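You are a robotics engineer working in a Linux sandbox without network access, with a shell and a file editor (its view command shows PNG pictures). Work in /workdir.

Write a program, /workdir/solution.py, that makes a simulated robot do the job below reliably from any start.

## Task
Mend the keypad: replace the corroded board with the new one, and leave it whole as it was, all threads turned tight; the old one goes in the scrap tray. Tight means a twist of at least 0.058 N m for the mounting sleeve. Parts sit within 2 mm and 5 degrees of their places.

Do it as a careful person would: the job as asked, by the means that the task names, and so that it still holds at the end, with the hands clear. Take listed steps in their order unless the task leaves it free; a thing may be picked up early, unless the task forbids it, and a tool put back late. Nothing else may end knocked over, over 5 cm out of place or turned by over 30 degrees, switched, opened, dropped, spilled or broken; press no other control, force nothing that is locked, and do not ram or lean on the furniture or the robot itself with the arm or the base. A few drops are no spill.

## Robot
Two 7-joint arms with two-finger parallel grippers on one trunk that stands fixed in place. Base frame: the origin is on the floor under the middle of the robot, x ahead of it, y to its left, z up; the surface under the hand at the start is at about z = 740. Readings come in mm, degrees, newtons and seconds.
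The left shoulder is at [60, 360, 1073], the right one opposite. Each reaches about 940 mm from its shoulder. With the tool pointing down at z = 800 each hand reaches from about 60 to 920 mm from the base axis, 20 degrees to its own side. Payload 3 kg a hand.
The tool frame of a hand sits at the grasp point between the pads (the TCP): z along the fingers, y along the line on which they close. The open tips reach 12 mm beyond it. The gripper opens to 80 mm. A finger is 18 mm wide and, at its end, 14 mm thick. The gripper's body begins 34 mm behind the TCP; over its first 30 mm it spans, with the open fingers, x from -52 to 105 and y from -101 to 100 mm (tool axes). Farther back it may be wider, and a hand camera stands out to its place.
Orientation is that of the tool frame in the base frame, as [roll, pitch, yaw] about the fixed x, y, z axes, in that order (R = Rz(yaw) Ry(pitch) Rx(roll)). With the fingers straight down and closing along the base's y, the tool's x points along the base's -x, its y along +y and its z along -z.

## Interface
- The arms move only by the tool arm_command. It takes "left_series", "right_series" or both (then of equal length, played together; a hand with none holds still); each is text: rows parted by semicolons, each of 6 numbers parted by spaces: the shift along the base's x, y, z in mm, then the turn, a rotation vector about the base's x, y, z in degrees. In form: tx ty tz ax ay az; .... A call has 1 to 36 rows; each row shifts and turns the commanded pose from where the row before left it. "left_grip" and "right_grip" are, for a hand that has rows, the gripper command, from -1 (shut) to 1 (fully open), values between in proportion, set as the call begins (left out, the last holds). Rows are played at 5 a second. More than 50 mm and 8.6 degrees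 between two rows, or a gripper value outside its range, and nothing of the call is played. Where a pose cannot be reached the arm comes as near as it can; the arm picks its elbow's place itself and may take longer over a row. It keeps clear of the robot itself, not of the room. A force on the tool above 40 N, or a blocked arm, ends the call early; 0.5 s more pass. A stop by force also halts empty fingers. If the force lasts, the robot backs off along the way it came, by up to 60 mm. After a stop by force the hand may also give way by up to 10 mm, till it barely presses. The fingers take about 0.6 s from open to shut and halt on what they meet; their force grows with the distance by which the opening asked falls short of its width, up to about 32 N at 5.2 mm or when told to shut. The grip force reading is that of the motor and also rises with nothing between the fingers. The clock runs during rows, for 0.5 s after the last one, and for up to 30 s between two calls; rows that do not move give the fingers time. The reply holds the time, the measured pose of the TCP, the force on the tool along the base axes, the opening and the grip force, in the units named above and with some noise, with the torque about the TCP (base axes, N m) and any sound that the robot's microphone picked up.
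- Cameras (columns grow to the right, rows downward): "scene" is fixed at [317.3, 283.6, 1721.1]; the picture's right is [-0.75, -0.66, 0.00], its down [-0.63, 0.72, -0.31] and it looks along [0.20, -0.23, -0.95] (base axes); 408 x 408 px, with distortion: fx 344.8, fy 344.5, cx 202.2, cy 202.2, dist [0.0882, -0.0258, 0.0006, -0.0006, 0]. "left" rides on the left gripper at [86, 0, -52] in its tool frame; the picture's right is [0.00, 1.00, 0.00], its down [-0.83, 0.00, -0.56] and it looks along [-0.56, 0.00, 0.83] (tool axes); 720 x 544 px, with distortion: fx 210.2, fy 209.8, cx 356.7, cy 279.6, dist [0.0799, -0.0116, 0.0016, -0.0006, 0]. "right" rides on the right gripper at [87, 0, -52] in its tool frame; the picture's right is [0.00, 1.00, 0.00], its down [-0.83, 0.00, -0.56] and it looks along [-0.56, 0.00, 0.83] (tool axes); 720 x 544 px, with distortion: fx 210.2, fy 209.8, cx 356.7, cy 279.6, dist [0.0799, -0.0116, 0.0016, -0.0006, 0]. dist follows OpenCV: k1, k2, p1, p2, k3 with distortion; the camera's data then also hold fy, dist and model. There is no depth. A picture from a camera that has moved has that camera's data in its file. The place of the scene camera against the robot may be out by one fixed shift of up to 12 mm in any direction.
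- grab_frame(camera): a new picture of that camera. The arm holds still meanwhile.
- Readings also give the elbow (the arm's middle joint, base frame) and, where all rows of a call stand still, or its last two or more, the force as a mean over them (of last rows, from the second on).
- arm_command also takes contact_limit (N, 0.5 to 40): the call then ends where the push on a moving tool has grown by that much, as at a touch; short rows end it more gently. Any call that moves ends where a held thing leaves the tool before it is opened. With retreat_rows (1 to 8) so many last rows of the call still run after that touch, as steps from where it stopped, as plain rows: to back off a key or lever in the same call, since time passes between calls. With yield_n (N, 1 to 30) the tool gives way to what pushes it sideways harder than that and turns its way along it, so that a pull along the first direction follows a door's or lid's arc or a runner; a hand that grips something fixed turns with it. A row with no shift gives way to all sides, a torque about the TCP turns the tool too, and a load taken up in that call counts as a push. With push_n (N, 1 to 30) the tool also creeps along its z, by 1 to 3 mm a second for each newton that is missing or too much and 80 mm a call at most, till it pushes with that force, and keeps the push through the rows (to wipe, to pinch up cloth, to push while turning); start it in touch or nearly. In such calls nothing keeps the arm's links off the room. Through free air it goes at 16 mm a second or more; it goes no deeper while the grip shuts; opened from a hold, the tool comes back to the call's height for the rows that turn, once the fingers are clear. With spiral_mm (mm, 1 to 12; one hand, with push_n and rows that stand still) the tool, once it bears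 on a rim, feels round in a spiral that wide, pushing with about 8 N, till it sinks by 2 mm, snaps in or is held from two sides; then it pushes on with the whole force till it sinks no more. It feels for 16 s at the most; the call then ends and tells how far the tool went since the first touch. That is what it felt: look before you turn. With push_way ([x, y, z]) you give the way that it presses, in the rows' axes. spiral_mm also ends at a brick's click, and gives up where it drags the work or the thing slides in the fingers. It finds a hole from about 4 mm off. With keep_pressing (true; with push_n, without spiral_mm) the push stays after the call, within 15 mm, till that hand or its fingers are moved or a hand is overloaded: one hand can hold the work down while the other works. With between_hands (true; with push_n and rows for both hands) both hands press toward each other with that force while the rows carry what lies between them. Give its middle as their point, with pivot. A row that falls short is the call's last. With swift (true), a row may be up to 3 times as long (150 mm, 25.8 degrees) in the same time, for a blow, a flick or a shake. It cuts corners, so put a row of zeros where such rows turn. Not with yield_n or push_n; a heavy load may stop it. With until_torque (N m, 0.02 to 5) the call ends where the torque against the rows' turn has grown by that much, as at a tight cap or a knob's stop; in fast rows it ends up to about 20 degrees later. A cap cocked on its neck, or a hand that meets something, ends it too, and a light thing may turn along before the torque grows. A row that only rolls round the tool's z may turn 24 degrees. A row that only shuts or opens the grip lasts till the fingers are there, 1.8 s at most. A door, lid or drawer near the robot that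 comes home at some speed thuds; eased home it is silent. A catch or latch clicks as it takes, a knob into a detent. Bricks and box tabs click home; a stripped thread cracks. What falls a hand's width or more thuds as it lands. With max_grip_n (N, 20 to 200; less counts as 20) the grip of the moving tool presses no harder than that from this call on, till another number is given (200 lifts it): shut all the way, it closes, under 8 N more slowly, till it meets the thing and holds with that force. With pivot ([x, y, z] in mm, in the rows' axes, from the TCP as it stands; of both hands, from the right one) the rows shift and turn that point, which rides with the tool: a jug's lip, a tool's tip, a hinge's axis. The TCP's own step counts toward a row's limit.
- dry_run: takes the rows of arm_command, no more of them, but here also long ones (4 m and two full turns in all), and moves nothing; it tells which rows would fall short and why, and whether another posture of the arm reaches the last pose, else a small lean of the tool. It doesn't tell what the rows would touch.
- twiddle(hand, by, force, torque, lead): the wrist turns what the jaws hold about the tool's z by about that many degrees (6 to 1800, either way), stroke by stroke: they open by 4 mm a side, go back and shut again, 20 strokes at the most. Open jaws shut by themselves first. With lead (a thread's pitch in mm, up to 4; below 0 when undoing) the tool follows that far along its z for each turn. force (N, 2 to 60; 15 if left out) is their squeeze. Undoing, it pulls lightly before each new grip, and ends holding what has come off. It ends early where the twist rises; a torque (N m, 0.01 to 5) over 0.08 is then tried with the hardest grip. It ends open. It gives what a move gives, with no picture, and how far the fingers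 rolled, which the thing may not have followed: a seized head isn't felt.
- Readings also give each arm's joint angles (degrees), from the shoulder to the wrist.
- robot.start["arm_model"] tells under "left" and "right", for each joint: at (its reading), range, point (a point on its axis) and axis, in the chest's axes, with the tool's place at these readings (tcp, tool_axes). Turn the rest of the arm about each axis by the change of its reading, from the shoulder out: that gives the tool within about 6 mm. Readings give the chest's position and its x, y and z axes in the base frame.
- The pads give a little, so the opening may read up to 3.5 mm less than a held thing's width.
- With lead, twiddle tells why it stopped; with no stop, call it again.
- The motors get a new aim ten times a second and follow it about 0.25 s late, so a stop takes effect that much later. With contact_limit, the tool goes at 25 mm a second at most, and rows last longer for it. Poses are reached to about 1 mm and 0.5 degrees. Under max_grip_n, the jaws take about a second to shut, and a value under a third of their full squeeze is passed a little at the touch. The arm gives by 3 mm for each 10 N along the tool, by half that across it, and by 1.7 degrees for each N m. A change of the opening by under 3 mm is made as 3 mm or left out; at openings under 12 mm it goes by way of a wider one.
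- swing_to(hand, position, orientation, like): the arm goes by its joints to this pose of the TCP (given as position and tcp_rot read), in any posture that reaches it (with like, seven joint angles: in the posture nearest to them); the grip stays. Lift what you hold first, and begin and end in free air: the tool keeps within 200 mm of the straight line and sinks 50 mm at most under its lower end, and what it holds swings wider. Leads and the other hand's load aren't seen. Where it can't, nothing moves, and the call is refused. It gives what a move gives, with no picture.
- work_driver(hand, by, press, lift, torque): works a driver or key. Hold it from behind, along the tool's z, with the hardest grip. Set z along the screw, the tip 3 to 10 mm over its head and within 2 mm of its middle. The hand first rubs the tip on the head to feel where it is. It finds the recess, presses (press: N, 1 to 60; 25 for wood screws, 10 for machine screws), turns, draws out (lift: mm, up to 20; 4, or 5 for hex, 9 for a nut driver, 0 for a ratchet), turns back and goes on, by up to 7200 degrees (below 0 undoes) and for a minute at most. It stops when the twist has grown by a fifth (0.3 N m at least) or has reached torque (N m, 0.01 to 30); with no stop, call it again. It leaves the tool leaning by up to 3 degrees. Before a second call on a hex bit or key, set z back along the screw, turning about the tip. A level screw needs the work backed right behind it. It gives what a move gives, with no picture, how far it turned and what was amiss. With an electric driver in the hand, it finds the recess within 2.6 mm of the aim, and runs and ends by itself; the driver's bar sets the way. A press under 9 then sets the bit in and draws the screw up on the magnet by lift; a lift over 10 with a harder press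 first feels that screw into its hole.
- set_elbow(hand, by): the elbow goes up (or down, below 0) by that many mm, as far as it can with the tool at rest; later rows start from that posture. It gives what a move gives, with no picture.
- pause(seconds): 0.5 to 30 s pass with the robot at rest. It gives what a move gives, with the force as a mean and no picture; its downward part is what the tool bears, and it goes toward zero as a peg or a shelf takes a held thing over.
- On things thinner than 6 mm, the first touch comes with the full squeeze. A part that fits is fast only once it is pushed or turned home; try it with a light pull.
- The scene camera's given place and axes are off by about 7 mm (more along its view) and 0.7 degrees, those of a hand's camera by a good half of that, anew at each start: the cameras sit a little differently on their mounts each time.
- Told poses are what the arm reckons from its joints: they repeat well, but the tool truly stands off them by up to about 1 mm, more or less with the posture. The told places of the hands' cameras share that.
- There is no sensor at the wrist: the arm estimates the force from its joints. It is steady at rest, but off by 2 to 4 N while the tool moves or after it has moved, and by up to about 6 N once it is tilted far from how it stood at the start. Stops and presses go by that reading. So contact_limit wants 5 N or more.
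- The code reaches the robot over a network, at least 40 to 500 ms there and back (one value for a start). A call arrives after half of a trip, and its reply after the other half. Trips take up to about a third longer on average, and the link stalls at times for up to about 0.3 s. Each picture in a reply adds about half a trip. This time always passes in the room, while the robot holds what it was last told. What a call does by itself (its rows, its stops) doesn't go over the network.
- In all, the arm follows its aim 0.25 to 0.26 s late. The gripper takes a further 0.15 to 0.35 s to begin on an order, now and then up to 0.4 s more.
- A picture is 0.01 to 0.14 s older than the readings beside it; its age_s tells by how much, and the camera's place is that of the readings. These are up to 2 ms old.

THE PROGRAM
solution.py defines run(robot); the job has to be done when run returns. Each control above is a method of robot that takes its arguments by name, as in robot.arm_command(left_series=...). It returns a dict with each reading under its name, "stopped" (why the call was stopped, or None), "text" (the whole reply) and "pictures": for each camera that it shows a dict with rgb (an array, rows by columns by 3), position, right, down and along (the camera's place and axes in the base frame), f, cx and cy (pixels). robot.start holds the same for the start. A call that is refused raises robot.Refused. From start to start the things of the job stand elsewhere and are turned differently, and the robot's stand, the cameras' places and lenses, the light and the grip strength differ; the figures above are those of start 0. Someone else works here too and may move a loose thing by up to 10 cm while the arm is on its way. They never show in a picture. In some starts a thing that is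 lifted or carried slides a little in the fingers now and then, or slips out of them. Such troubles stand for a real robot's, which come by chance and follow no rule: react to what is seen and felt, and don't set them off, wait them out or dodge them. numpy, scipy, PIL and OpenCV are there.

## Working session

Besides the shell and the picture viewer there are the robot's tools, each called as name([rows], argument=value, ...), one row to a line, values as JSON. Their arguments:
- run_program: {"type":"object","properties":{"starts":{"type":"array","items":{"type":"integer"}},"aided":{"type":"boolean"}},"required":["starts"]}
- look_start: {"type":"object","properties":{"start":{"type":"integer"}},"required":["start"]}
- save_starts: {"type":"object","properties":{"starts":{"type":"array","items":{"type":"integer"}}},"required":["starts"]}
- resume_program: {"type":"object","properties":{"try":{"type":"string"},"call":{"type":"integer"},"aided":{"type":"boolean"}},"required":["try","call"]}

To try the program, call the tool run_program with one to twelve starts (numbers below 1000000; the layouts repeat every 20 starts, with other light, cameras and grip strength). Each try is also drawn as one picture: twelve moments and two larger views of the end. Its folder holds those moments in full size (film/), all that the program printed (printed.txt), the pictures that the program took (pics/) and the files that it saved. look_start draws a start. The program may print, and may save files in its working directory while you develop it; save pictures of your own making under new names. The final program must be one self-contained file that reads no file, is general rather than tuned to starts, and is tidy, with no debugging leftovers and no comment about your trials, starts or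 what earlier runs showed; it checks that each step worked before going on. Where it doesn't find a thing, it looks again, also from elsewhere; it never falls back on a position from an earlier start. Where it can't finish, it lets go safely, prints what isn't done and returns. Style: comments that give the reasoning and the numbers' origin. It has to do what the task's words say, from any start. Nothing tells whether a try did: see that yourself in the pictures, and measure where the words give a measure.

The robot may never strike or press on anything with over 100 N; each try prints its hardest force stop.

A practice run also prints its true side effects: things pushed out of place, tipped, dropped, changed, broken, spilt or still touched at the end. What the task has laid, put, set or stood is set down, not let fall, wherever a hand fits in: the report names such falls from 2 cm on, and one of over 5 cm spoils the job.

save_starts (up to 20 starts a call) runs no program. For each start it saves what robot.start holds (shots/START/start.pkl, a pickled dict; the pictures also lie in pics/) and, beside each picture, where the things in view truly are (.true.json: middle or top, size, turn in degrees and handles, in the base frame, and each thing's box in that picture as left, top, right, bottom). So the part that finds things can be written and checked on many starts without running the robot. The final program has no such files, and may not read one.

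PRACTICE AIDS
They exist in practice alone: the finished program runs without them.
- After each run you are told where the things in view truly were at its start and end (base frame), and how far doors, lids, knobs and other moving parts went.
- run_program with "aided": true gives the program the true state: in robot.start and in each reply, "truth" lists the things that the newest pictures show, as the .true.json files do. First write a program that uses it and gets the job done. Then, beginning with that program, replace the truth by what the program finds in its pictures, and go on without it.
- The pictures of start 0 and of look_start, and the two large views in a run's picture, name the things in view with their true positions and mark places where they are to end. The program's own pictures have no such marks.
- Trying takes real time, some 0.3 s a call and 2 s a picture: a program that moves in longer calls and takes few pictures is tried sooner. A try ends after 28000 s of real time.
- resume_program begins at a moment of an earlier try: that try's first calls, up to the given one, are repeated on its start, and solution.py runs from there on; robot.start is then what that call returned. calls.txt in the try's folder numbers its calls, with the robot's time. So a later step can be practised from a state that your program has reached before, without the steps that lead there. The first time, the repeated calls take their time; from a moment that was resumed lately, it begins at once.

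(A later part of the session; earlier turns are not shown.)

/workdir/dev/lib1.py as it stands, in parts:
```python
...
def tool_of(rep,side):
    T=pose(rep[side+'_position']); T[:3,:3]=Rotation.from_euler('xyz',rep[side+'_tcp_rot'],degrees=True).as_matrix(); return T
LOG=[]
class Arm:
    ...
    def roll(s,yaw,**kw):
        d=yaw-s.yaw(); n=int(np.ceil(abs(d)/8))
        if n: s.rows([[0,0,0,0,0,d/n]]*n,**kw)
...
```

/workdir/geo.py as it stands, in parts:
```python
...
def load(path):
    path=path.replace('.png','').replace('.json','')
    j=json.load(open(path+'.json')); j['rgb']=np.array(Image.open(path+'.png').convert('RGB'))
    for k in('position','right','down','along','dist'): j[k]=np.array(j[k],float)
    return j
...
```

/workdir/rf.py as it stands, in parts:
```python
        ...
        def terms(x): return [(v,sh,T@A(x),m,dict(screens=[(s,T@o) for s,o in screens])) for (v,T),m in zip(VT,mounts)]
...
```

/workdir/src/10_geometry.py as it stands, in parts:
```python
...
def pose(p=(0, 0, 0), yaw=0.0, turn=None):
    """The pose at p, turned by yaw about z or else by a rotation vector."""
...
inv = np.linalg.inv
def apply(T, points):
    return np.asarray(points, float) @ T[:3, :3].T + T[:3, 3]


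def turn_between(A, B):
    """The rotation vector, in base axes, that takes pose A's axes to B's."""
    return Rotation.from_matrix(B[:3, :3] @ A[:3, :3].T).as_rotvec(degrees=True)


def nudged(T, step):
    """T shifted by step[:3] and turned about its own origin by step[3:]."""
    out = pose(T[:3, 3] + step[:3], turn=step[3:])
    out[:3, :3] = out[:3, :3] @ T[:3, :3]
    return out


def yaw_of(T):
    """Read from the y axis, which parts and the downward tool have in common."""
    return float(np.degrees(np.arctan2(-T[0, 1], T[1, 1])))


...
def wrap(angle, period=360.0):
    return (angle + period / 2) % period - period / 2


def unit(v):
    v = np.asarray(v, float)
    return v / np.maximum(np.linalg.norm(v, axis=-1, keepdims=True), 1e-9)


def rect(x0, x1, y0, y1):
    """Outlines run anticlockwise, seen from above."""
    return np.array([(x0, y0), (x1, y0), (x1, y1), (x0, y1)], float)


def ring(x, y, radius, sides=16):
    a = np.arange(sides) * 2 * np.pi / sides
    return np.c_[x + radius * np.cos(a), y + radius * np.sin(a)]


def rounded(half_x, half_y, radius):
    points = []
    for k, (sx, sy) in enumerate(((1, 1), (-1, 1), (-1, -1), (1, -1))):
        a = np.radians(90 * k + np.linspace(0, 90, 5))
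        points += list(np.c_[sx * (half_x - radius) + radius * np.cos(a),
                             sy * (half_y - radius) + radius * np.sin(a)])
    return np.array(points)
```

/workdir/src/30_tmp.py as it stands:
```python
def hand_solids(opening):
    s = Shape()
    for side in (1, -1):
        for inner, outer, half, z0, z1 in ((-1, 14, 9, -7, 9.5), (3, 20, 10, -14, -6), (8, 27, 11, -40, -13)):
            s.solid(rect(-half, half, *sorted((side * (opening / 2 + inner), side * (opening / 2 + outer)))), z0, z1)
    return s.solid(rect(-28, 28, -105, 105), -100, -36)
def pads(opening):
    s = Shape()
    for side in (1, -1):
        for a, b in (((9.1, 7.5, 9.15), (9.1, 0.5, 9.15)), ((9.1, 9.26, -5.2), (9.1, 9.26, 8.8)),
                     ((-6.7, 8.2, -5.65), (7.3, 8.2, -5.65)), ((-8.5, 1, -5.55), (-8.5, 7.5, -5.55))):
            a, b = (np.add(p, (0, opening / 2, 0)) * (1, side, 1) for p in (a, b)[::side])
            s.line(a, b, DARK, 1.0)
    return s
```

View /workdir/pics/a.png

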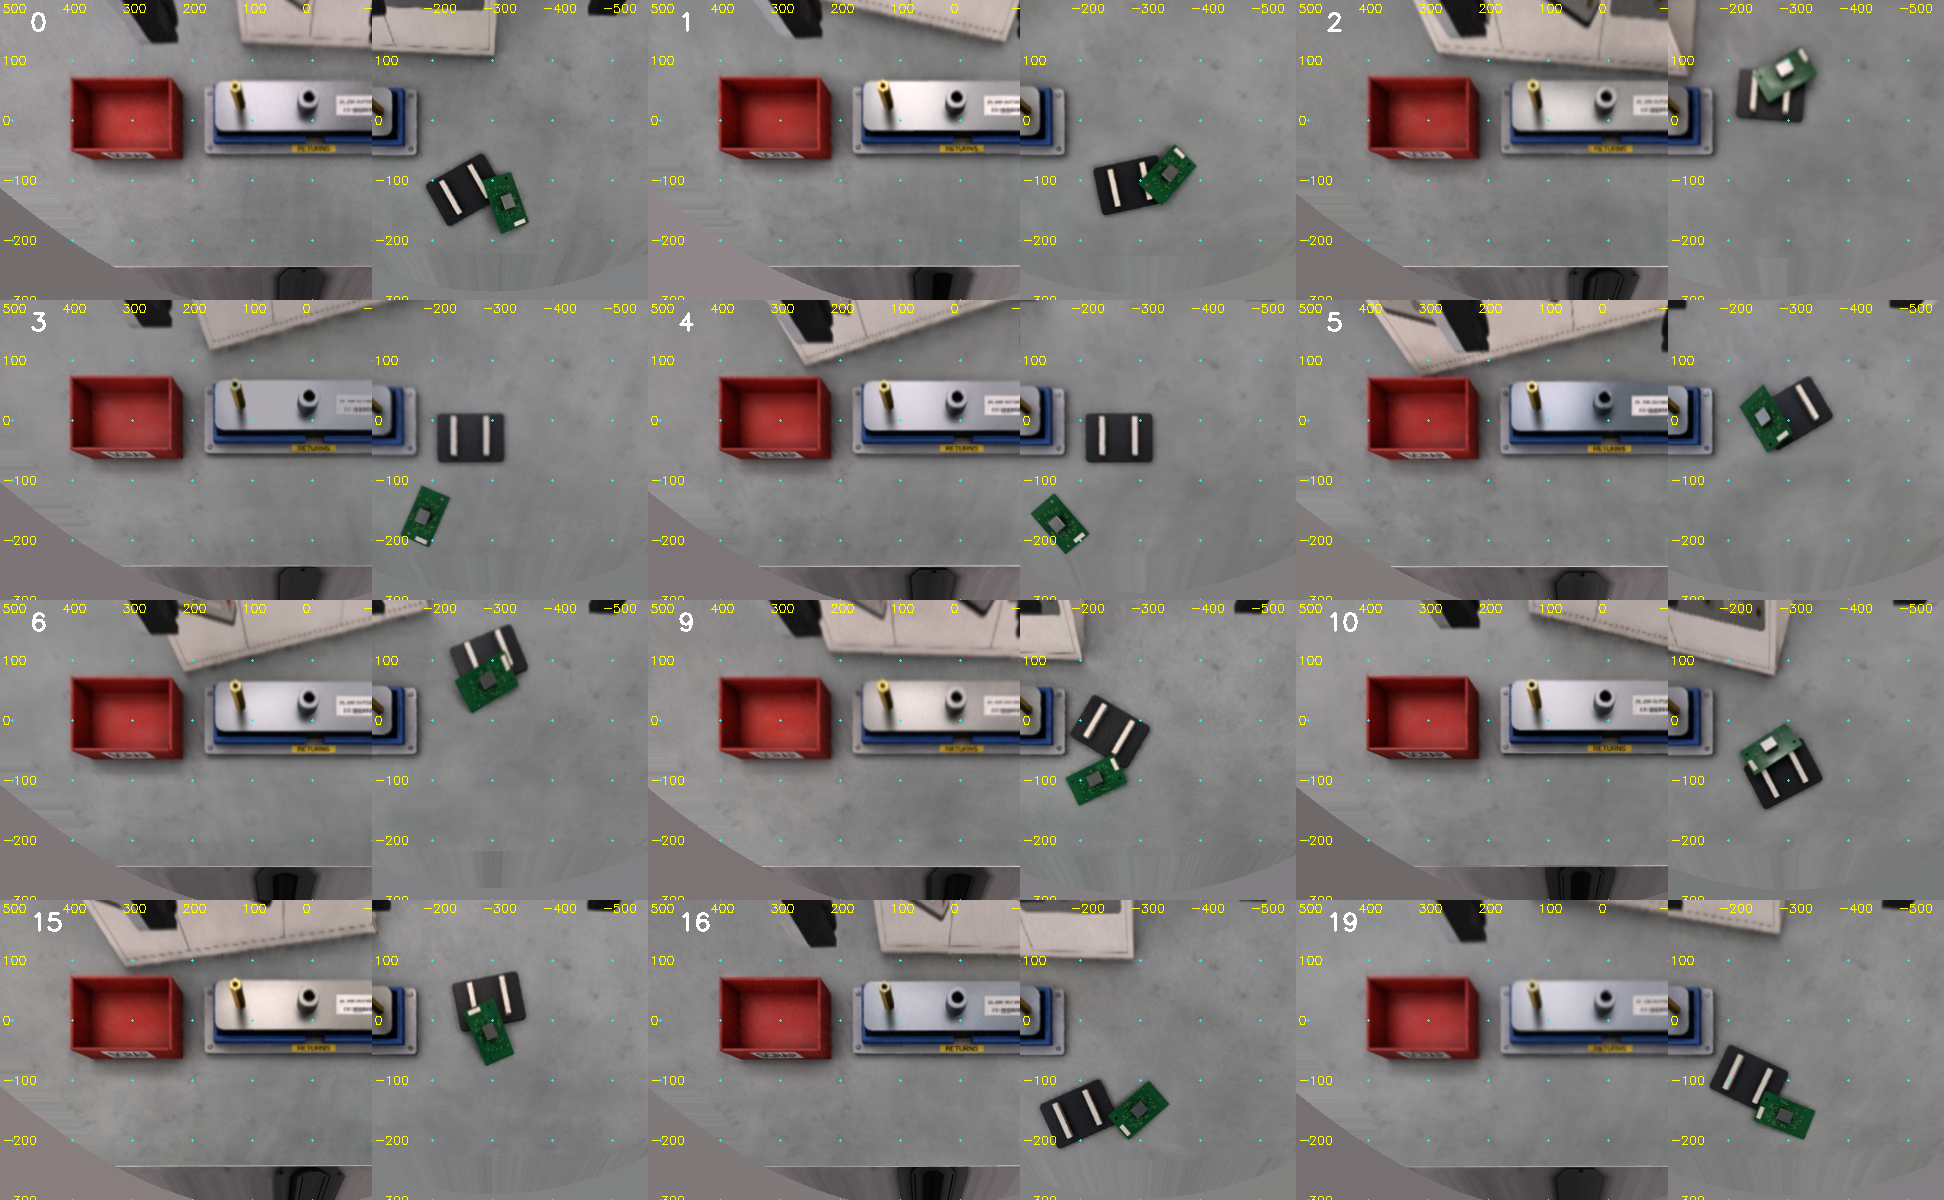

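```bash
cd /workdir && mkdir -p old && cp -r src old/src_a && rm src/30_tmp.py && python - <<'E'
import pickle
d=pickle.load(open('shots/0/start.pkl','rb'))
for h in('left','right'): print(h,[j['range'] for j in d['arm_model'][h]['joints']] if 'joints' in d['arm_model'][h] else d['arm_model'][h])
for s in range(20):
    d=pickle.load(open(f'shots/{s}/start.pkl','rb')); print(s,d['left_position'],d['right_position'],d['left_tcp_rot'][2],d['right_tcp_rot'][2],d['pictures']['left']['f'],d['pictures']['right']['f'],d['pictures']['left']['dist'][:2])
E
cat > src/20_vision.py <<'E'


# ---------------------------------------------------------------- seeing
# Things are placed by laying their known edges onto the edges of a picture.

# What tells an edge's inner side from its outer one, as weights of R, G, B.
LIGHT = np.array([1, 1, 1]) / 3
DARK = -LIGHT
GREEN = np.array([-0.7, 1.0, -0.3])
ORANGE = np.array([0.6, -0.1, -0.5])
YELLOW = np.array([0.4, 0.3, -0.7])
BLUE = np.array([-0.7, -0.3, 1.0])
RED = np.array([0.8, -0.5, -0.3])
EITHER = np.zeros(3)    # any change of colour will do


def stroke(a, b, colour, step):
    """Points along an edge, each with the edge's direction and its colour."""
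    a, b = np.asarray(a, float), np.asarray(b, float)
    count = max(1, int(np.linalg.norm(b - a) / step))
    at = (np.arange(count) + 0.5) / count
    return np.c_[a + np.outer(at, b - a), np.tile(np.r_[unit(b - a), colour], (count, 1))]


class Shape:
    """Edges to look for, and convex solids that may hide them."""

    def __init__(self):
        self.fixed = np.zeros((0, 9))
        self.solids, self.bodies = [], []

    def line(self, a, b, colour, step=1.5):
        """An edge with the given colour on its left, going from a to b."""
        self.fixed = np.vstack([self.fixed, stroke(a, b, colour, step)])
        return self

    def outline(self, corners, z, colour, step=1.5):
        for a, b in zip(corners, np.roll(corners, -1, axis=0)):
            self.line((*a, z), (*b, z), colour, step)
        return self

    def solid(self, corners, z0, z1):
        """A prism, kept as the planes that bound it."""
        side = np.roll(corners, -1, axis=0) - corners
        out = unit(np.c_[side[:, 1], -side[:, 0], np.zeros(len(side))])
        normals = np.vstack([out, (0, 0, 1), (0, 0, -1)])
        offsets = np.r_[(out[:, :2] * corners).sum(axis=1), z1, -z0]
        self.solids.append((normals, offsets))
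        return self

    def body(self, corners, z0, z1, colour, step=1.5):
        """A prism of one colour all over, which shows by its silhouette."""
        self.bodies.append((corners, z0, z1, colour, step))
        return self.solid(corners, z0, z1)

    def edges(self, eye):
        """Points, directions and colours of the edges as seen from eye."""
        found = [self.fixed]
        for corners, z0, z1, colour, step in self.bodies:
            ends = np.roll(corners, -1, axis=0)
            side, sight = ends - corners, eye[:2] - corners
            faces = side[:, 1] * sight[:, 0] > side[:, 0] * sight[:, 1]
            # A side that faces the eye ends at its foot, any other at its top.
            level = np.where(faces, z0 if eye[2] > z0 else z1, z1 if eye[2] > z0 else z0)
            for a, b, z, then in zip(corners, ends, level, np.roll(level, -1)):
                found.append(stroke((*a, z), (*b, z), colour, step))
                if abs(then - z) > step:
                    found.append(stroke((*b, z), (*b, then), colour, step))
        found = np.vstack(found)
        return found[:, :3], found[:, 3:6], found[:, 6:]

    def hides(self, points, eye, grow=-0.15):
        """Which points lie behind a solid. Solids are shrunk a little by
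        default, lest they hide their own edges."""
        hidden = np.zeros(len(points), bool)
        for normals, offsets in self.solids:
            room = offsets + grow - points @ normals.T
            rate = (eye - points) @ normals.T
            at = room / np.where(np.abs(rate) < 1e-9, 1e-9, rate)
            enter = np.where(rate < -1e-9, at, 0).max(axis=1)
            leave = np.where(rate >= -1e-9, at, 1).min(axis=1)
            hidden |= enter < leave
        return hidden


def gripper(opening):
    """The pads' edges and the hand's bulk, in the hand's frame (see Hand).
    All sizes are measured in the hand cameras' pictures."""
    shape = Shape()
    for side in (1, -1):
        for ends in (((-9.1, 7.5, -9.15), (-9.1, 0.5, -9.15)), ((-9.1, 9.26, 5.2), (-9.1, 9.26, -8.8)),
                     ((6.7, 8.2, 5.65), (-7.3, 8.2, 5.65)), ((8.5, 1, 5.55), (8.5, 7.5, 5.55))):
            a, b = (np.add(p, (0, opening / 2, 0)) * (1, side, 1) for p in ends[::side])
            shape.line(a, b, DARK, 1.0)
        for inner, outer, half, z0, z1 in ((-0.5, 14, 8.8, -9, 5.5), (7, 20, 8.4, 5.5, 14), (11, 27, 10, 14, 40)):
            across = sorted((side * (opening / 2 + inner), side * (opening / 2 + outer)))
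            shape.solid(rect(-half, half, *across), z0, z1)
    return shape.solid(rect(-28, 28, -105, 105), 36, 100)


def camera_pose(picture):
    T = pose(picture["position"])
    axes = np.c_[picture["right"], picture["down"], picture["along"]]
    T[:3, :3] = Rotation.from_matrix(axes).as_matrix()
    return T


class View:
    """One picture from a hand's camera, with that hand's pose and opening."""

    def __init__(self, picture, hand, mount, opening):
        self.hand, self.camera, self.fingers = hand, hand @ mount, gripper(opening)
        self.K = np.array([[picture["f"], 0, picture["cx"]],
                           [0, picture.get("fy", picture["f"]), picture["cy"]], [0, 0, 1]])
        self.dist = np.array(picture.get("dist", np.zeros(5)), float)
        # Most of what is seen is the grey bench: making that a neutral 128
        # takes out exposure and colour cast.
        rgb = np.asarray(picture["rgb"], np.float32)
        few = rgb[:int(0.65 * len(rgb)):4, ::4].reshape(-1, 3)
        grey = few[(np.ptp(few, axis=1) < 0.3 * few.max(axis=1)) & (few.max(axis=1) > 50)]
        gain = 128 / np.median(grey, axis=0) if len(grey) > 200 else np.ones(3)
        self.image = cv2.GaussianBlur(rgb * gain.astype(np.float32), (0, 0), 0.6)

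    @property
    def eye(self):
        return self.camera[:3, 3]

    def project(self, points):
        """Pixels of points in the base frame; NaN outside the field of view."""
        q = apply(inv(self.camera), points)
        z = np.where(q[..., 2] > 1, q[..., 2], np.nan)
        x, y = q[..., 0] / z, q[..., 1] / z
        k1, k2, p1, p2, k3 = self.dist
        r = x * x + y * y
        r = np.where(r < 3.5, r, np.nan)    # farther out the lens model folds back
        g = 1 + r * (k1 + r * (k2 + r * k3))
        return np.stack([self.K[0, 0] * (x * g + 2 * p1 * x * y + p2 * (r + 2 * x * x)) + self.K[0, 2],
                         self.K[1, 1] * (y * g + p1 * (r + 2 * y * y) + 2 * p2 * x * y) + self.K[1, 2]], -1)

    def sample(self, pixels):
        at = np.nan_to_num(pixels, nan=-10).astype(np.float32)
        return cv2.remap(self.image, at[..., 0], at[..., 1], cv2.INTER_LINEAR,
                         borderMode=cv2.BORDER_REPLICATE)

    def inside(self, pixels, margin=4):
        rows, columns = self.image.shape[:2]
        u, v = pixels[..., 0], pixels[..., 1]
        return (u > margin) & (v > margin) & (u < columns - margin) & (v < rows - margin)

    def screened(self, points, screens=()):
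        """Which points the fingers hide, or other shapes at their poses."""
        hidden = np.zeros(len(points), bool)
        for shape, T in ((self.fingers, self.hand), *screens):
            hidden |= shape.hides(apply(inv(T), points), apply(inv(T), self.eye), 0.7)
        return hidden

    def edges(self, shape, T, screens=()):
        """The shape's edges that this view can show with the shape at T."""
        eye = apply(inv(T), self.eye)
        points, along, colour = shape.edges(eye)
        keep = self.inside(self.project(apply(T, points)))
        if shape is not self.fingers:
            keep &= ~shape.hides(points, eye) & ~self.screened(apply(T, points), screens)
        return points[keep], along[keep], colour[keep]


def step_height(fall, colour):
    """How much of a fall of colour across an edge is of the kind expected."""
    return np.where(colour.any(axis=-1), (fall * colour).sum(axis=-1), 0.4 * np.linalg.norm(fall, axis=-1))


class Match:
    """A shape's visible edge points and how far the picture's edges lie off them."""

    def __init__(self, view, shape, T, reach, screens=()):
        self.points, along, colour = view.edges(shape, T, screens)
        self.pixel, self.count = view.project(apply(T, self.points)), len(self.points)
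        self.normal, self.off, self.weight = np.zeros((0, 2)), np.zeros(0), np.zeros(0)
        if not self.count:
            return
        tangent = np.nan_to_num(unit(view.project(apply(T, self.points + 0.1 * along)) - self.pixel))
        self.normal = np.c_[-tangent[:, 1], tangent[:, 0]]
        # Colour profiles across the edge, in half pixels, three side by side.
        steps = np.arange(-reach - 1, reach + 1.01, 0.5)
        across = self.pixel[:, None] + steps[:, None] * self.normal[:, None]
        profile = sum(view.sample(across + side * tangent[:, None]) for side in (-1, 0, 1)) / 3
        strength = step_height(profile[:, :-2] - profile[:, 2:], colour[:, None])
        steps = steps[1:-1]
        # The clearest step wins, with a leaning to the nearest.
        middle = strength[:, 1:-1]
        peak = (middle >= strength[:, :-2]) & (middle > strength[:, 2:])
        worth = np.where(peak, np.sqrt(np.maximum(middle, 0)) * np.exp(-(steps[1:-1] / reach) ** 2), 0)
        k, n = worth.argmax(axis=1) + 1, np.arange(self.count)
        a, b, c = strength[n, k - 1], strength[n, k], strength[n, k + 1]
        self.off = steps[k] + 0.25 * np.clip((c - a) / np.maximum(2 * b - a - c, 1e-6), -1, 1)
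        # Grain makes steps of up to about 2 grey levels.
        self.weight = np.clip((b - 2) / 5, 0, 1) * (worth.max(axis=1) > 0)

    def hits(self, within=0.9):
        return float((np.minimum(1, 2 * self.weight) * (np.abs(self.off) < within)).sum())


def adjust(terms, stiffness, reaches, screens=()):
    """Least squares over a few numbers x. terms(x) lists (view, shape, pose),
    and stiffness (pixels for each unit) ties x to zero. Edges are sought anew
    at each reach (pixels), and those far off the rest are dropped."""
    x = np.zeros(len(stiffness))
    prior = np.diag(np.square(stiffness))
    for reach in reaches:
        matches = [Match(view, shape, T, reach, screens) for view, shape, T in terms(x)]

        def shifts(x):
            return np.nan_to_num(np.concatenate([
                ((view.project(apply(T, m.points)) - m.pixel) * m.normal).sum(axis=1)
                for (view, _, T), m in zip(terms(x), matches)]))

        off = np.concatenate([m.off for m in matches])
        weight = np.concatenate([m.weight for m in matches])
        J = np.stack([shifts(x + d) / 0.01 for d in 0.01 * np.eye(len(x))], axis=1)
        step = np.zeros(len(x))
        for width in (1.0, 0.7, 0.5, 0.4):
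            w = weight / (1 + ((off - J @ step) / (0.6 * width * reach)) ** 2) ** 2
            step = np.linalg.solve(J.T @ (w[:, None] * J) + prior, J.T @ (w * off) - prior @ x)
        x = x + step
    return x


# How freely a pose may give in a fit: along and about the thing's x, y and z.
LEVEL = (0.1, 0.1, 3, 20, 20, 0.1)
LOOSE = (0.1, 0.1, 0.3, 0.1, 0.1, 0.1)
WIDE, NEAR = (10, 8, 6, 4, 3, 2, 2), (5, 4, 3, 2, 2)


def fit(views, shape, T, stiffness=LEVEL, reaches=NEAR, screens=()):
    """The pose near T that suits the views, and the share of edges found there."""
    T = T @ moved(adjust(lambda x: [(view, shape, T @ moved(x)) for view in views], stiffness, reaches, screens))
    matches = [Match(view, shape, T, 2, screens) for view in views]
    return T, sum(m.hits() for m in matches) / max(25, sum(m.count for m in matches))


def best_shift(view, shape, T, shifts, gap=3.0):
    """A coarse search: of the given shifts of T, the one at which the colours
    on the two sides of the edges, gap pixels out, differ most as they should."""
    points, along, colour = view.edges(shape, T)
    if len(points) < 10:
        return 0.0, T
    some = slice(None, None, 1 + len(points) // 120)
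    placed = apply(T, points[some])
    tangent = unit(view.project(apply(T, points[some] + 0.1 * along[some])) - view.project(placed))
    normal = gap * np.c_[-tangent[:, 1], tangent[:, 0]]
    pixels = view.project(placed + shifts[:, None])
    height = step_height(view.sample(pixels - normal) - view.sample(pixels + normal), colour[some])
    score = np.clip(height, -10, 20).mean(axis=1)
    return score.max(), pose(shifts[score.argmax()]) @ T


def lattice(*axes):
    """Every point that takes one value from each axis, as an array of rows."""
    return np.stack(np.meshgrid(*axes, indexing="ij"), -1).reshape(-1, len(axes)).astype(float)


class Plan:
    """A view redrawn from straight above, true for things at the height z."""
    CELL = 2.0
    XS, YS = np.arange(150, 960, CELL), np.arange(-640, 700, CELL)

    def __init__(self, view, z):
        self.points = lattice(self.XS, self.YS, [z]).reshape(len(self.XS), len(self.YS), 3)
        pixels = view.project(self.points)
        self.seen = view.inside(pixels)
        hsv = cv2.cvtColor(np.maximum(view.sample(pixels), 1), cv2.COLOR_RGB2HSV)
        self.hue, self.saturation, self.value = hsv.transpose(2, 0, 1)

    def tinted(self, tint):
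        hue, spread, saturation, value = tint
        return (self.seen & (np.abs(wrap(self.hue - hue)) <= spread)
                & (self.saturation >= saturation[0]) & (self.saturation <= saturation[1])
                & (self.value >= value[0]) & (self.value <= value[1]))

    def spots(self, tint, area):
        """The middles of patches of this tint whose area (mm2) is in the range."""
        mask = cv2.morphologyEx(self.tinted(tint).astype(np.uint8), cv2.MORPH_CLOSE, np.ones((3, 3)))
        count, labels, stats, _ = cv2.connectedComponentsWithStats(mask)
        middles = []
        for k in range(1, count):
            if area[0] <= stats[k, cv2.CC_STAT_AREA] * self.CELL ** 2 <= area[1]:
                patch = self.points[labels == k]
                middles.append(np.r_[cv2.minAreaRect(patch[:, :2].astype(np.float32))[0], patch[0, 2]])
        return middles
E
python - <<'E'
s=open('/workdir/src/10_geometry.py').read()
a=s.index('def nudged'); b=s.index('def yaw_of')
s=s[:a]+'''def moved(step):
    """The pose made of a shift, step[:3], and a rotation vector, step[3:]."""
    return pose(step[:3], turn=step[3:])


'''+s[b:]
s=s.replace('''    """Read from the y axis, which parts and the downward tool have in common."""\n''','')
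open('/workdir/src/10_geometry.py','w').write(s)
E
```

```text
left {'at': [4.5, -25.13, 4.79, 147.68, 2.55, 57.39, 7.56], 'range': [[-164.0, 164.0], [-99.0, 99.0], [-164.0, 164.0], [6.0, 174.0], [-164.0, 164.0], [-33.0, 179.0], [-209.0, 119.0]], 'point': [[60.0, 360.0, 0.0], [60.0, 360.0, 0.0], [-73.8, 370.5, 286.1], [-0.1, 357.8, 321.0], [364.2, 306.1, 183.5], [364.2, 306.1, 183.5], [451.4, 294.5, 76.6]], 'axis': [[0.0, 0.0, -1.0], [0.0785, 0.9969, 0.0], [0.4233, -0.0333, -0.9054], [0.1536, 0.9875, 0.0355], [-0.8352, 0.1105, 0.5388], [0.1299, 0.9915, -0.002], [0.0001, 0.002, 1.0]], 'slides': [False, False, False, False, False, False, False], 'tcp': [451.4, 294.3, -23.4], 'tool_axes': [[-1.0, -0.0017, 0.0001], [-0.0017, 1.0, -0.002], [-0.0001, -0.002, -1.0]]}
right {'at': [15.48, 10.72, 4.11, 105.16, -0.86, 64.26, 19.87], 'range': [[-164.0, 164.0], [-99.0, 99.0], [-164.0, 164.0], [6.0, 174.0], [-164.0, 164.0], [-33.0, 179.0], [-209.0, 119.0]], 'point': [[60.0, -360.0, 0.0], [60.0, -360.0, 0.0], [116.7, -344.3, 310.5], [193.0, -317.0, 295.2], [552.2, -188.4, 202.0], [552.2, -188.4, 202.0], [634.8, -158.5, 94.8]], 'axis': [[0.0, 0.0, 1.0], [-0.267, 0.9637, 0.0], [0.1793, 0.0497, 0.9825], [-0.3341, 0.9424, 0.0133], [0.8463, 0.3062, -0.436], [-0.3403, 0.9403, -0.0001], [-0.0017, -0.0007, -1.0]], 'slides': [False, False, False, False, False, False, False], 'tcp': [634.6, -158.6, -5.2], 'tool_axes': [[-1.0, -0.0004, 0.0017], [-0.0004, 1.0, -0.0007], [-0.0017, -0.0007, -1.0]]}
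0 [451.1, 294.4, 1049.6] [634.5, -158.5, 1067.9] -179.9 -180.0 210.2 210.2 [ 0.0799 -0.0116]
1 [548.0, 229.3, 1075.6] [573.4, -219.1, 1013.0] -180.0 -179.8 210.2 210.2 [ 0.0799 -0.0116]
2 [388.9, 340.0, 1094.0] [659.4, -138.8, 1056.3] -180.0 -179.9 210.2 210.2 [ 0.0799 -0.0116]
3 [471.5, 345.9, 1092.2] [532.3, -133.4, 987.3] -180.0 -179.9 210.2 210.2 [ 0.0799 -0.0116]
4 [497.5, 229.5, 1054.9] [471.4, -215.8, 1010.9] -180.0 180.0 210.2 210.2 [ 0.0799 -0.0116]
5 [491.0, 184.9, 1048.5] [561.4, -221.9, 1050.9] 180.0 -179.9 210.2 210.2 [ 0.0799 -0.0116]
6 [466.8, 233.2, 1065.4] [549.5, -194.8, 1069.7] -180.0 -180.0 210.2 210.2 [ 0.0799 -0.0116]
7 [631.8, 207.8, 1019.2] [508.4, -299.6, 1089.9] 180.0 -179.9 210.2 210.2 [ 0.0799 -0.0116]
8 [572.3, 254.1, 994.6] [568.5, -261.7, 1073.9] 180.0 -179.9 210.2 210.2 [ 0.0799 -0.0116]
9 [450.1, 360.4, 1072.2] [548.3, -133.4, 1054.1] 180.0 180.0 210.2 210.2 [ 0.0799 -0.0116]
10 [533.5, 265.6, 1036.4] [481.4, -194.9, 1003.7] 180.0 -179.9 210.2 210.2 [ 0.0799 -0.0116]
11 [455.5, 258.6, 1020.5] [480.4, -69.7, 1033.0] -179.9 179.9 210.2 210.2 [ 0.0799 -0.0116]
12 [504.1, 132.9, 1018.7] [484.4, -257.3, 1038.5] -179.8 -179.9 210.2 210.2 [ 0.0799 -0.0116]
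13 [471.2, 298.5, 999.0] [479.6, -74.3, 1023.1] -179.9 180.0 210.2 210.2 [ 0.0799 -0.0116]
14 [527.0, 142.5, 984.5] [479.5, -274.2, 1005.4] -179.9 180.0 210.2 210.2 [ 0.0799 -0.0116]
15 [530.2, 363.0, 997.7] [673.6, -174.9, 1008.7] 180.0 180.0 210.2 210.2 [ 0.0799 -0.0116]
16 [538.4, 225.4, 988.3] [629.7, -238.4, 1078.6] -179.9 -179.9 210.2 210.2 [ 0.0799 -0.0116]
17 [472.8, 306.6, 1080.1] [408.0, -42.9, 1073.0] 180.0 180.0 210.2 210.2 [ 0.0799 -0.0116]
18 [614.0, 241.6, 998.9] [528.7, -157.0, 1042.9] -179.9 -180.0 210.2 210.2 [ 0.0799 -0.0116]
19 [473.8, 209.2, 1059.8] [569.6, -322.5, 1035.4] 180.0 -180.0 210.2 210.2 [ 0.0799 -0.0116]
```

```bash
cd /workdir && cat > src/30_parts.py <<'E'


# ---------------------------------------------------------------- the parts
# Sizes are measured in pictures of the parts. A part's origin is the middle of
# its underside; x runs across the panel, away from the robot, and y along it.

class Part:
    """tint: hue, its spread and the ranges of saturation and brightness of a
    patch that gives the part away; area: that patch's range of size in mm2;
    mark: where its middle is on the part; period: the turn after which the
    part looks the same."""

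    def __init__(self, name, shape, tint, area, mark, period=360):
        self.name, self.shape, self.tint, self.area = name, shape, tint, area
        self.mark, self.period = np.array(mark, float), period


BENCH = 740.0               # given with the task; refined when the panel is found
TIPS = 9.2                  # how far the pads reach beyond the point between them
STUDS = {"left": 112.0, "right": -132.0}
PLATE_SEAT, SLEEVE_SEAT, STUD_TOP = 28.0, 29.5, 44.0    # heights over the bench
HEX = ring(0, 0, 8.0, 6)    # 14 mm across flats


def sleeve_shape(shape, y=0.0, z=0.0):
    return shape.body(HEX + (0, y), z, z + 30, YELLOW, 1.0).outline(ring(0, y, 3.55, 12), z + 29.9, DARK)


def plate_shape(shape, z=0.0):
    shape.outline(rounded(36, 150, 12.8), z + 1.5, EITHER, 3).solid(rounded(36, 150, 12.8), z, z + 1.5)
    shape.outline(rect(-14.1, 14.1, -92.1, -27.9), z + 1.5, LIGHT, 2)                   # label
    shape.outline(ring(0, 15, 8.2), z + 15.2, DARK).outline(ring(0, 15, 15.1, 24), z + 15.5, EITHER, 3)
    return shape.solid(ring(0, 15, 15), z, z + 15.2)                                    # boss


def closed_shape():
    shape = plate_shape(Shape(), PLATE_SEAT)
    for y in STUDS.values():
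        shape.outline(ring(0, y, 3.55, 12), SLEEVE_SEAT + 29.9, DARK)
        shape.solid(ring(0, y, 8.0), SLEEVE_SEAT, SLEEVE_SEAT + 29.9)
    return shape


def board_shape():
    shape = Shape().outline(rect(-26, 26, -45, 45), 1.6, GREEN, 2)
    shape.outline(rect(-9, 9, -11, 11), 12, EITHER).solid(rect(-9, 9, -11, 11), 0, 12)  # can
    shape.outline(rect(0, 20, -42, -35), 3, LIGHT, 1.0)                                 # connector
    for side in (1, -1):
        shape.outline(ring(14 * side, 37 * side, 2.4, 8), 1.6, -GREEN)
    return shape


# The shut panel has its origin on the bench and is found by its fixture's yellow label.
PANEL = Part("panel", closed_shape(), (50, 12, (0.55, 1), (60, 400)), (250, 1400), (-51, 0, 8))
SLEEVE = Part("sleeve", sleeve_shape(Shape()), (44, 14, (0.4, 1), (20, 400)), (80, 1500), (0, 0, 15), 60)
BOARD = Part("board", board_shape(), (145, 30, (0.25, 1), (15, 200)), (1200, 6500), (0, 0, 2))
E
cat > src/40_hand.py <<'E'


# ---------------------------------------------------------------- the hands

class Trouble(Exception):
    """A step that cannot be completed."""


UPRIGHT = np.diag([-1.0, 1, -1, 1])


class Hand:
    """One arm. Its pose is that of the point between the pads, with z up along
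    the fingers and y on their line of closing; at yaw 0 the camera is on the
    robot's side."""

    def __init__(self, robot, side):
        self.robot, self.side = robot, side
        self.sign = 1 if side == "left" else -1
        self.offset = np.eye(4)     # where the pads truly are, from where they are told to be
        self.read(robot.start)
        self.told_mount = inv(self.pose) @ camera_pose(robot.start["pictures"][side])
        self.mount = self.told_mount

    def read(self, reply):
        self.told = pose(reply[self.side + "_position"])
        axes = Rotation.from_euler("xyz", reply[self.side + "_tcp_rot"], degrees=True).as_matrix()
        self.told[:3, :3] = axes @ UPRIGHT[:3, :3]
        self.opening = reply[self.side + "_gripper_width"]
        self.force = np.array(reply[self.side + "_wrist_force"])
        self.twist = reply[self.side + "_moment"][2]
        self.reply = reply

    @property
    def pose(self):
        return self.told @ self.offset

    @property
    def place(self):
        return self.pose[:3, 3]

    def look(self):
        picture = self.robot.grab_frame(camera=self.side)["pictures"][self.side]
        return View(picture, camera_pose(picture) @ inv(self.told_mount) @ self.offset, self.mount, self.opening)

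    def winding(self, T):
        """How far the wrist is from the middle of its range with the hand at T.
        The last joint goes 164 degrees either way from there."""
        heading = np.degrees(np.arctan2(T[1, 3] - 360 * self.sign, T[0, 3] - 60))
        return wrap(yaw_of(T) - heading + 45 * self.sign)

    def reaches(self, T):
        return np.hypot(T[0, 3] - 60, T[1, 3] - 360 * self.sign) < 800 and abs(self.winding(T)) < 152

    def play(self, poses, opening=None, **options):
        """Goes through the poses, one to a row. Tells whether a touch stopped it."""
        told = [self.told] + [T @ inv(self.offset) for T in poses]
        rows = [np.r_[B[:3, 3] - A[:3, 3], turn_between(A, B)] for A, B in zip(told, told[1:])]
        if opening is not None:
            options[self.side + "_grip"] = float(np.clip(opening / 40 - 1, -1, 1))
        for first in range(0, len(rows), 36):
            options[self.side + "_series"] = "; ".join(
                " ".join(f"{value:.3f}" for value in row) for row in rows[first:first + 36])
            self.read(self.robot.arm_command(**options))
            if self.reply["stopped"]:
                return True
        return False

    def path(self, A, B, pace, turn=8.0):
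        """Poses along a straight line, turning the way that the wrist allows."""
        swing = wrap(yaw_of(B) - yaw_of(A))
        swing += 360 * round((self.winding(B) - self.winding(A) - swing) / 360)
        lean = turn_between(pose(yaw=swing) @ A, B)
        shift = B[:3, 3] - A[:3, 3]
        count = int(max(1, np.ceil(np.linalg.norm(shift) / pace),
                        np.ceil((abs(swing) + np.linalg.norm(lean)) / turn)))
        poses = []
        for t in np.arange(1, count + 1) / count:
            T = pose(turn=t * lean) @ pose(yaw=t * swing) @ A
            T[:3, 3] = A[:3, 3] + t * shift
            poses.append(T)
        return poses

    def move(self, *stops, pace=35.0, opening=None, **options):
        """Goes by straight lines through the stops, pace mm to a row."""
        poses = [self.pose]
        for T in stops:
            poses += self.path(poses[-1], T, pace)
        return self.play(poses[1:], opening, **options)

    def settle(self, T, within=0.3):
        """Friction leaves the arm up to a millimetre off its aim; steer that out."""
        for _ in range(4):
            if np.linalg.norm((T[:3, 3] - self.place)[:2]) < within and np.linalg.norm(turn_between(self.pose, T)) < 0.25:
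                break
            self.move(T)

    def grip(self, opening, **options):
        self.play([self.pose], opening, **options)

    def roll(self, angle, pitch=0.0, rate=20.0, **options):
        """Turns about the upright through the pads, rising by pitch for each turn."""
        count = int(np.ceil(abs(angle) / rate))
        return self.play([self.pose @ pose((0, 0, pitch * a / 360), a)
                          for a in np.arange(1, count + 1) * angle / count], **options)

    def find_pads(self):
        """A first correction of the camera's place, which may be 10 mm off: the
        pads must show where they are known to be."""
        view = self.look()
        steps = np.arange(-12, 12.1, 1.5)
        _, T = best_shift(view, view.fingers, view.hand, lattice(steps, steps, steps), 2.5)
        T, share = fit([view], view.fingers, T, (0.1, 0.1, 0.1, 20, 20, 20))
        if share > 0.6:
            self.mount = inv(T) @ view.camera
        return share > 0.6

    def calibrate(self, views, shape, T):
        """From views of one level thing, taken from one place with the hand
        turned differently: the camera's place and axes, and how far the pads
        stand off the axis that the hand turns about."""
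        def terms(x):
            listed = []
            for view in views:
                seen_as = view.camera @ inv(moved(x[:6])) @ inv(view.camera)
                listed += [(view, shape, seen_as @ T @ pose(x[6:9], x[9])),
                           (view, view.fingers, seen_as @ view.hand @ pose((x[10], x[11], 0)))]
            return listed

        x = adjust(terms, [0.1] * 3 + [0.5] * 3 + [0.1] * 4 + [0.5] * 2, (8, 6, 4, 3, 2, 2, 1.5))
        matches = [Match(*term, 2) for term in terms(x)]
        if sum(m.hits() for m in matches) < 0.6 * sum(m.count for m in matches):
            return None
        change = pose((x[10], x[11], 0))
        self.offset = self.offset @ change
        self.mount = inv(change) @ self.mount @ moved(x[:6])
        return T @ pose(x[6:9], x[9])


def search(view, part, level, yaws=None, stiffness=LEVEL, enough=0.6):
    """Every place in the view where the part lies at about this level, best first."""
    steps = np.arange(-12, 12.1, 2.0)
    shifts = lattice(steps, steps, [0])
    found = []
    for spot in Plan(view, level + part.mark[2]).spots(part.tint, part.area):
        guesses = [best_shift(view, part.shape, pose(spot, yaw) @ pose(-part.mark), shifts)
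                   for yaw in (np.arange(0, part.period, 5) if yaws is None else yaws)]
        guesses.sort(key=lambda guess: -guess[0])
        tried = []
        for _, T in guesses:
            if len(tried) < 4 and all(abs(wrap(yaw_of(T) - yaw, part.period)) > 12 for yaw in tried):
                tried.append(yaw_of(T))
                found.append(fit([view], part.shape, T, stiffness, WIDE))
    return sorted((item for item in found if item[1] >= enough), key=lambda item: -item[1])
E
cat > dv.py <<'E'
import glob, json, pickle, os, time, sys
_src=''.join(open(f).read() for f in sorted(glob.glob('/workdir/src/*.py')))
exec(compile(_src,'solution_src','exec'))
from PIL import Image
from geo import load, save
np.set_printoptions(precision=2,suppress=True,linewidth=160)
class FakeRobot:
    def __init__(s,start): s.start=start; s.next=None
    def grab_frame(s,camera): return dict(pictures={camera:s.next})
def view_of(hand,pic,w):
    hand.robot.next=pic; hand.opening=w; return hand.look()
def draw(view,items,z=4,pad=15,box=None,reach=2):
    ms=[Match(view,it[0],it[1],reach,*it[2:]) for it in items]
    if box is None:
        P=np.vstack([m.pixel for m in ms]) if sum(m.count for m in ms) else np.array([[0,0],[700,500]])
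        box=(max(0,int(P[:,0].min())-pad),max(0,int(P[:,1].min())-pad),min(720,int(P[:,0].max())+pad),min(544,int(P[:,1].max())+pad))
    l,t,r,b=box
    im=cv2.resize(np.clip(view.image[t:b,l:r],0,255).astype(np.uint8),None,fx=z,fy=z,interpolation=cv2.INTER_CUBIC)
    for m in ms:
        for p,o,w in zip(m.pixel,m.off,m.weight):
            q=((p-(l,t)+0.5)*z-0.5)
            cv2.circle(im,(int(round(q[0])),int(round(q[1]))),1,(0,255,255) if abs(o)<0.9 and w>0.3 else (255,0,255),-1)
    return im
def ortho(view,T,x0,x1,y0,y1,z,s=6,grid=10,gain=1):
    xs=np.arange(x1,x0,-1/s); ys=np.arange(y1,y0,-1/s)
    X,Y=np.meshgrid(xs,ys,indexing='ij'); P=apply(T,np.stack([X,Y,np.full(X.shape,z)],-1))
    im=view.sample(view.project(P)); im=np.clip(255*(np.maximum(im,0)/255)**(1/gain),0,255).astype(np.uint8)
    for x in np.arange(np.ceil(x0/grid)*grid,x1,grid):
        r=int(round((x1-x)*s)); cv2.putText(im,'%d'%x,(2,r+4),0,0.4,(255,255,0),1)
        for y in np.arange(np.ceil(y0/grid)*grid,y1,grid): cv2.circle(im,(int(round((y1-y)*s)),r),1,(0,255,255),-1)
    for y in np.arange(np.ceil(y0/grid)*grid,y1,grid):
        k=int(round((y1-y)*s)); cv2.putText(im,'%d'%y,(k-10,12),0,0.4,(255,255,0),1)
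    return im
def show(T): return '%s yaw %.2f tilt %s'%(T[:3,3],yaw_of(T),np.degrees(T[:2,2]).round(1))
E
cat > t12.py <<'E'
from dv import *
M=pickle.load(open('dev/mounts.pkl','rb'))
for s in [0,1,2,3,4,5,6,9,10,15,16,19]:
    d=pickle.load(open(f'runs/007_start{s}/log.pkl','rb')); r=FakeRobot(d['start'])
    for side in('left','right'):
        h=Hand(r,side); L=[e for e in d['log'] if e['side']==side]
        t0=time.time(); r.next=L[0]['pic']; ok=h.find_pads(); e1=h.mount[:3,3]-(UPRIGHT@M[s,side])[:3,3]; t1=time.time()
        v=view_of(h,L[0]['pic'],80)
        if side=='left':
            f=search(v,PANEL,740,np.arange(-30,31,3)); P=f[0][0]; msg='panel %s %.2f n%d'%(show(P),f[0][1],len(f))
        else:
            f=search(v,BOARD,742,None,LOOSE); b=[t for t in L[0]['truth'] if t['name']=='new board'][0]
            msg='board %s %s'%((apply(f[0][0],(0,0,6))-b['centre']).round(1),[(int(wrap(yaw_of(T)-b['yaw']-90)),round(q,2)) for T,q in f])
        t2=time.time()
        Q=h.calibrate([view_of(h,e['pic'],e['w']) for e in L if e['tag']=='cal'],PANEL.shape,P)
        print(s,side[0],ok,e1,msg,'| cal',h.offset[:2,3],Q[:3,3],'%.1f %.1f %.1f'%(t1-t0,t2-t1,time.time()-t2))
E
python t12.py
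```

```text
0 l True [-0.54  0.17 -0.73] panel [646.57  99.38 740.57] yaw 0.32 tilt [-0.  0.] 0.85 n1 | cal [0.4  0.43] [645.16 100.34 740.51] 0.1 0.2 0.1
0 r True [-0.01  0.    0.03] board [-0.9 -0.5 -1.7] [(0, 1.0), (0, 1.0), (0, 1.0), (179, 0.8)] | cal [ 0.43 -0.61] [644.61  99.34 739.43] 0.1 0.3 0.1
1 l True [ 0.25 -0.02  0.5 ] panel [593.68  49.73 739.78] yaw 0.22 tilt [0. 0.] 0.96 n1 | cal [0.3  0.74] [595.38  50.63 739.81] 0.1 0.2 0.1
1 r True [-0.08  1.02 -0.25] board [ 0.8 -0.7 -2.7] [(0, 0.97), (0, 0.96), (0, 0.96), (179, 0.75)] | cal [-0.17 -0.21] [593.7   49.67 739.6 ] 0.1 0.3 0.1
2 l True [0.09 0.5  0.07] panel [543.45 148.62 740.3 ] yaw -0.24 tilt [-0. -0.] 0.94 n1 | cal [0.57 0.72] [545.23 149.91 740.62] 0.1 0.2 0.1
2 r True [-0.59 -0.33 -0.91] board [ 5.6  1.1 -3.7] [(0, 0.81), (0, 0.81), (179, 0.61)] | cal [ 0.88 -0.23] [545.1  150.48 740.54] 0.1 0.3 0.1
3 l True [0.   0.06 0.03] panel [645.18  99.84 740.21] yaw 0.02 tilt [-0.  0.] 0.95 n1 | cal [0.12 0.67] [645.6  100.84 739.91] 0.1 0.4 0.1
3 r True [-0.34  0.3  -0.91] board [ 2.1  2.4 -4.1] [(0, 0.89), (0, 0.88), (0, 0.88), (-179, 0.69)] | cal [ 0.3  -0.52] [644.39  99.65 740.63] 0.1 0.3 0.2
4 l True [0.05 0.43 0.12] panel [644.58  -1.   740.12] yaw 0.11 tilt [-0.  0.] 0.94 n1 | cal [ 0.45 -0.17] [645.69  -0.63 739.97] 0.1 0.4 0.1
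4 r True [-0.01  0.28 -0.07] board [ 0.7  1.7 -1.2] [(0, 0.99), (0, 0.99), (0, 0.98), (-179, 0.79)] | cal [-0.93 -0.03] [643.94  -0.09 739.99] 0.1 0.3 0.1
5 l True [-0.57  0.19 -0.71] panel [646.37  -0.25 740.45] yaw 0.52 tilt [-0.  0.] 0.87 n1 | cal [ 0.12 -0.33] [645.41   0.09 740.08] 0.1 0.4 0.1
5 r True [-0.27 -0.52 -0.35] board [ 1.  -0.6 -1.5] [(0, 1.0), (0, 1.0), (0, 1.0), (-179, 0.79)] | cal [-0.66 -0.15] [644.27   0.15 739.85] 0.1 0.3 0.1
6 l True [-0.33 -0.22 -0.35] panel [594.5    0.28 740.15] yaw 0.12 tilt [-0. -0.] 0.95 n1 | cal [0.56 0.78] [594.86   0.91 739.61] 0.1 0.4 0.1
6 r True [ 0.53 -0.02  0.91] board [-0.2 -0.2 -3.8] [(0, 1.0), (0, 1.0), (178, 0.79), (178, 0.79)] | cal [0.63 0.32] [595.6    0.38 740.04] 0.1 0.3 0.1
9 l True [-0.39  0.59 -0.61] panel [595.62 148.61 740.47] yaw 0.33 tilt [-0.  0.] 0.89 n1 | cal [-0.03  0.61] [594.85 150.64 739.85] 0.1 0.2 0.1
9 r True [0.41 0.73 0.68] board [-1.6 -1.1 -1.9] [(0, 1.0), (0, 1.0), (0, 1.0), (-179, 0.8)] | cal [ 0.28 -0.43] [595.37 149.51 739.25] 0.1 0.3 0.1
10 l True [0.37 0.25 0.61] panel [493.4    0.03 739.66] yaw -0.17 tilt [ 0. -0.] 0.96 n1 | cal [ 0.09 -0.28] [495.24  -0.24 739.57] 0.1 0.3 0.1
10 r True [-0.29  0.4  -0.42] board [ 0.8 -0.2 -1.3] [(0, 0.92), (0, 0.92), (0, 0.92), (-179, 0.67)] | cal [-1.05  0.19] [493.2   -0.04 739.17] 0.1 0.3 0.1
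15 l True [0.19 0.2  0.21] panel [544.75 149.93 739.99] yaw -0.21 tilt [-0. -0.] 0.94 n1 | cal [-0.41  0.09] [545.3  150.   739.77] 0.1 0.2 0.1
15 r True [0.05 0.79 0.04] board [ 1.5 -0.4 -2. ] [(0, 1.0), (0, 1.0), (0, 1.0), (179, 0.8)] | cal [0.06 0.12] [545.33 150.62 739.37] 0.1 0.3 0.1
16 l True [ 0.2  -0.03  0.38] panel [493.89   0.23 739.73] yaw -0.15 tilt [ 0. -0.] 0.97 n1 | cal [-0.13 -0.18] [495.74  -0.26 739.67] 0.1 0.3 0.1
16 r True [ 0.08 -0.26  0.17] board [-0.6  0.7 -1.6] [(0, 0.99), (0, 0.99), (0, 0.99), (179, 0.78)] | cal [-1.01  0.26] [493.01  -0.38 739.17] 0.1 0.3 0.1
19 l True [-0.37  0.76 -0.75] panel [646.59  -1.6  740.52] yaw 0.15 tilt [-0.  0.] 0.81 n1 | cal [ 0.4  -0.92] [644.9   -1.59 741.19] 0.1 0.2 0.1
19 r True [-0.19 -0.34 -0.23] board [ 0.1 -2.  -1.9] [(0, 1.0), (0, 1.0), (0, 1.0), (-179, 0.79)] | cal [-0.72  0.7 ] [644.38   0.32 739.29] 0.1 0.3 0.1
```

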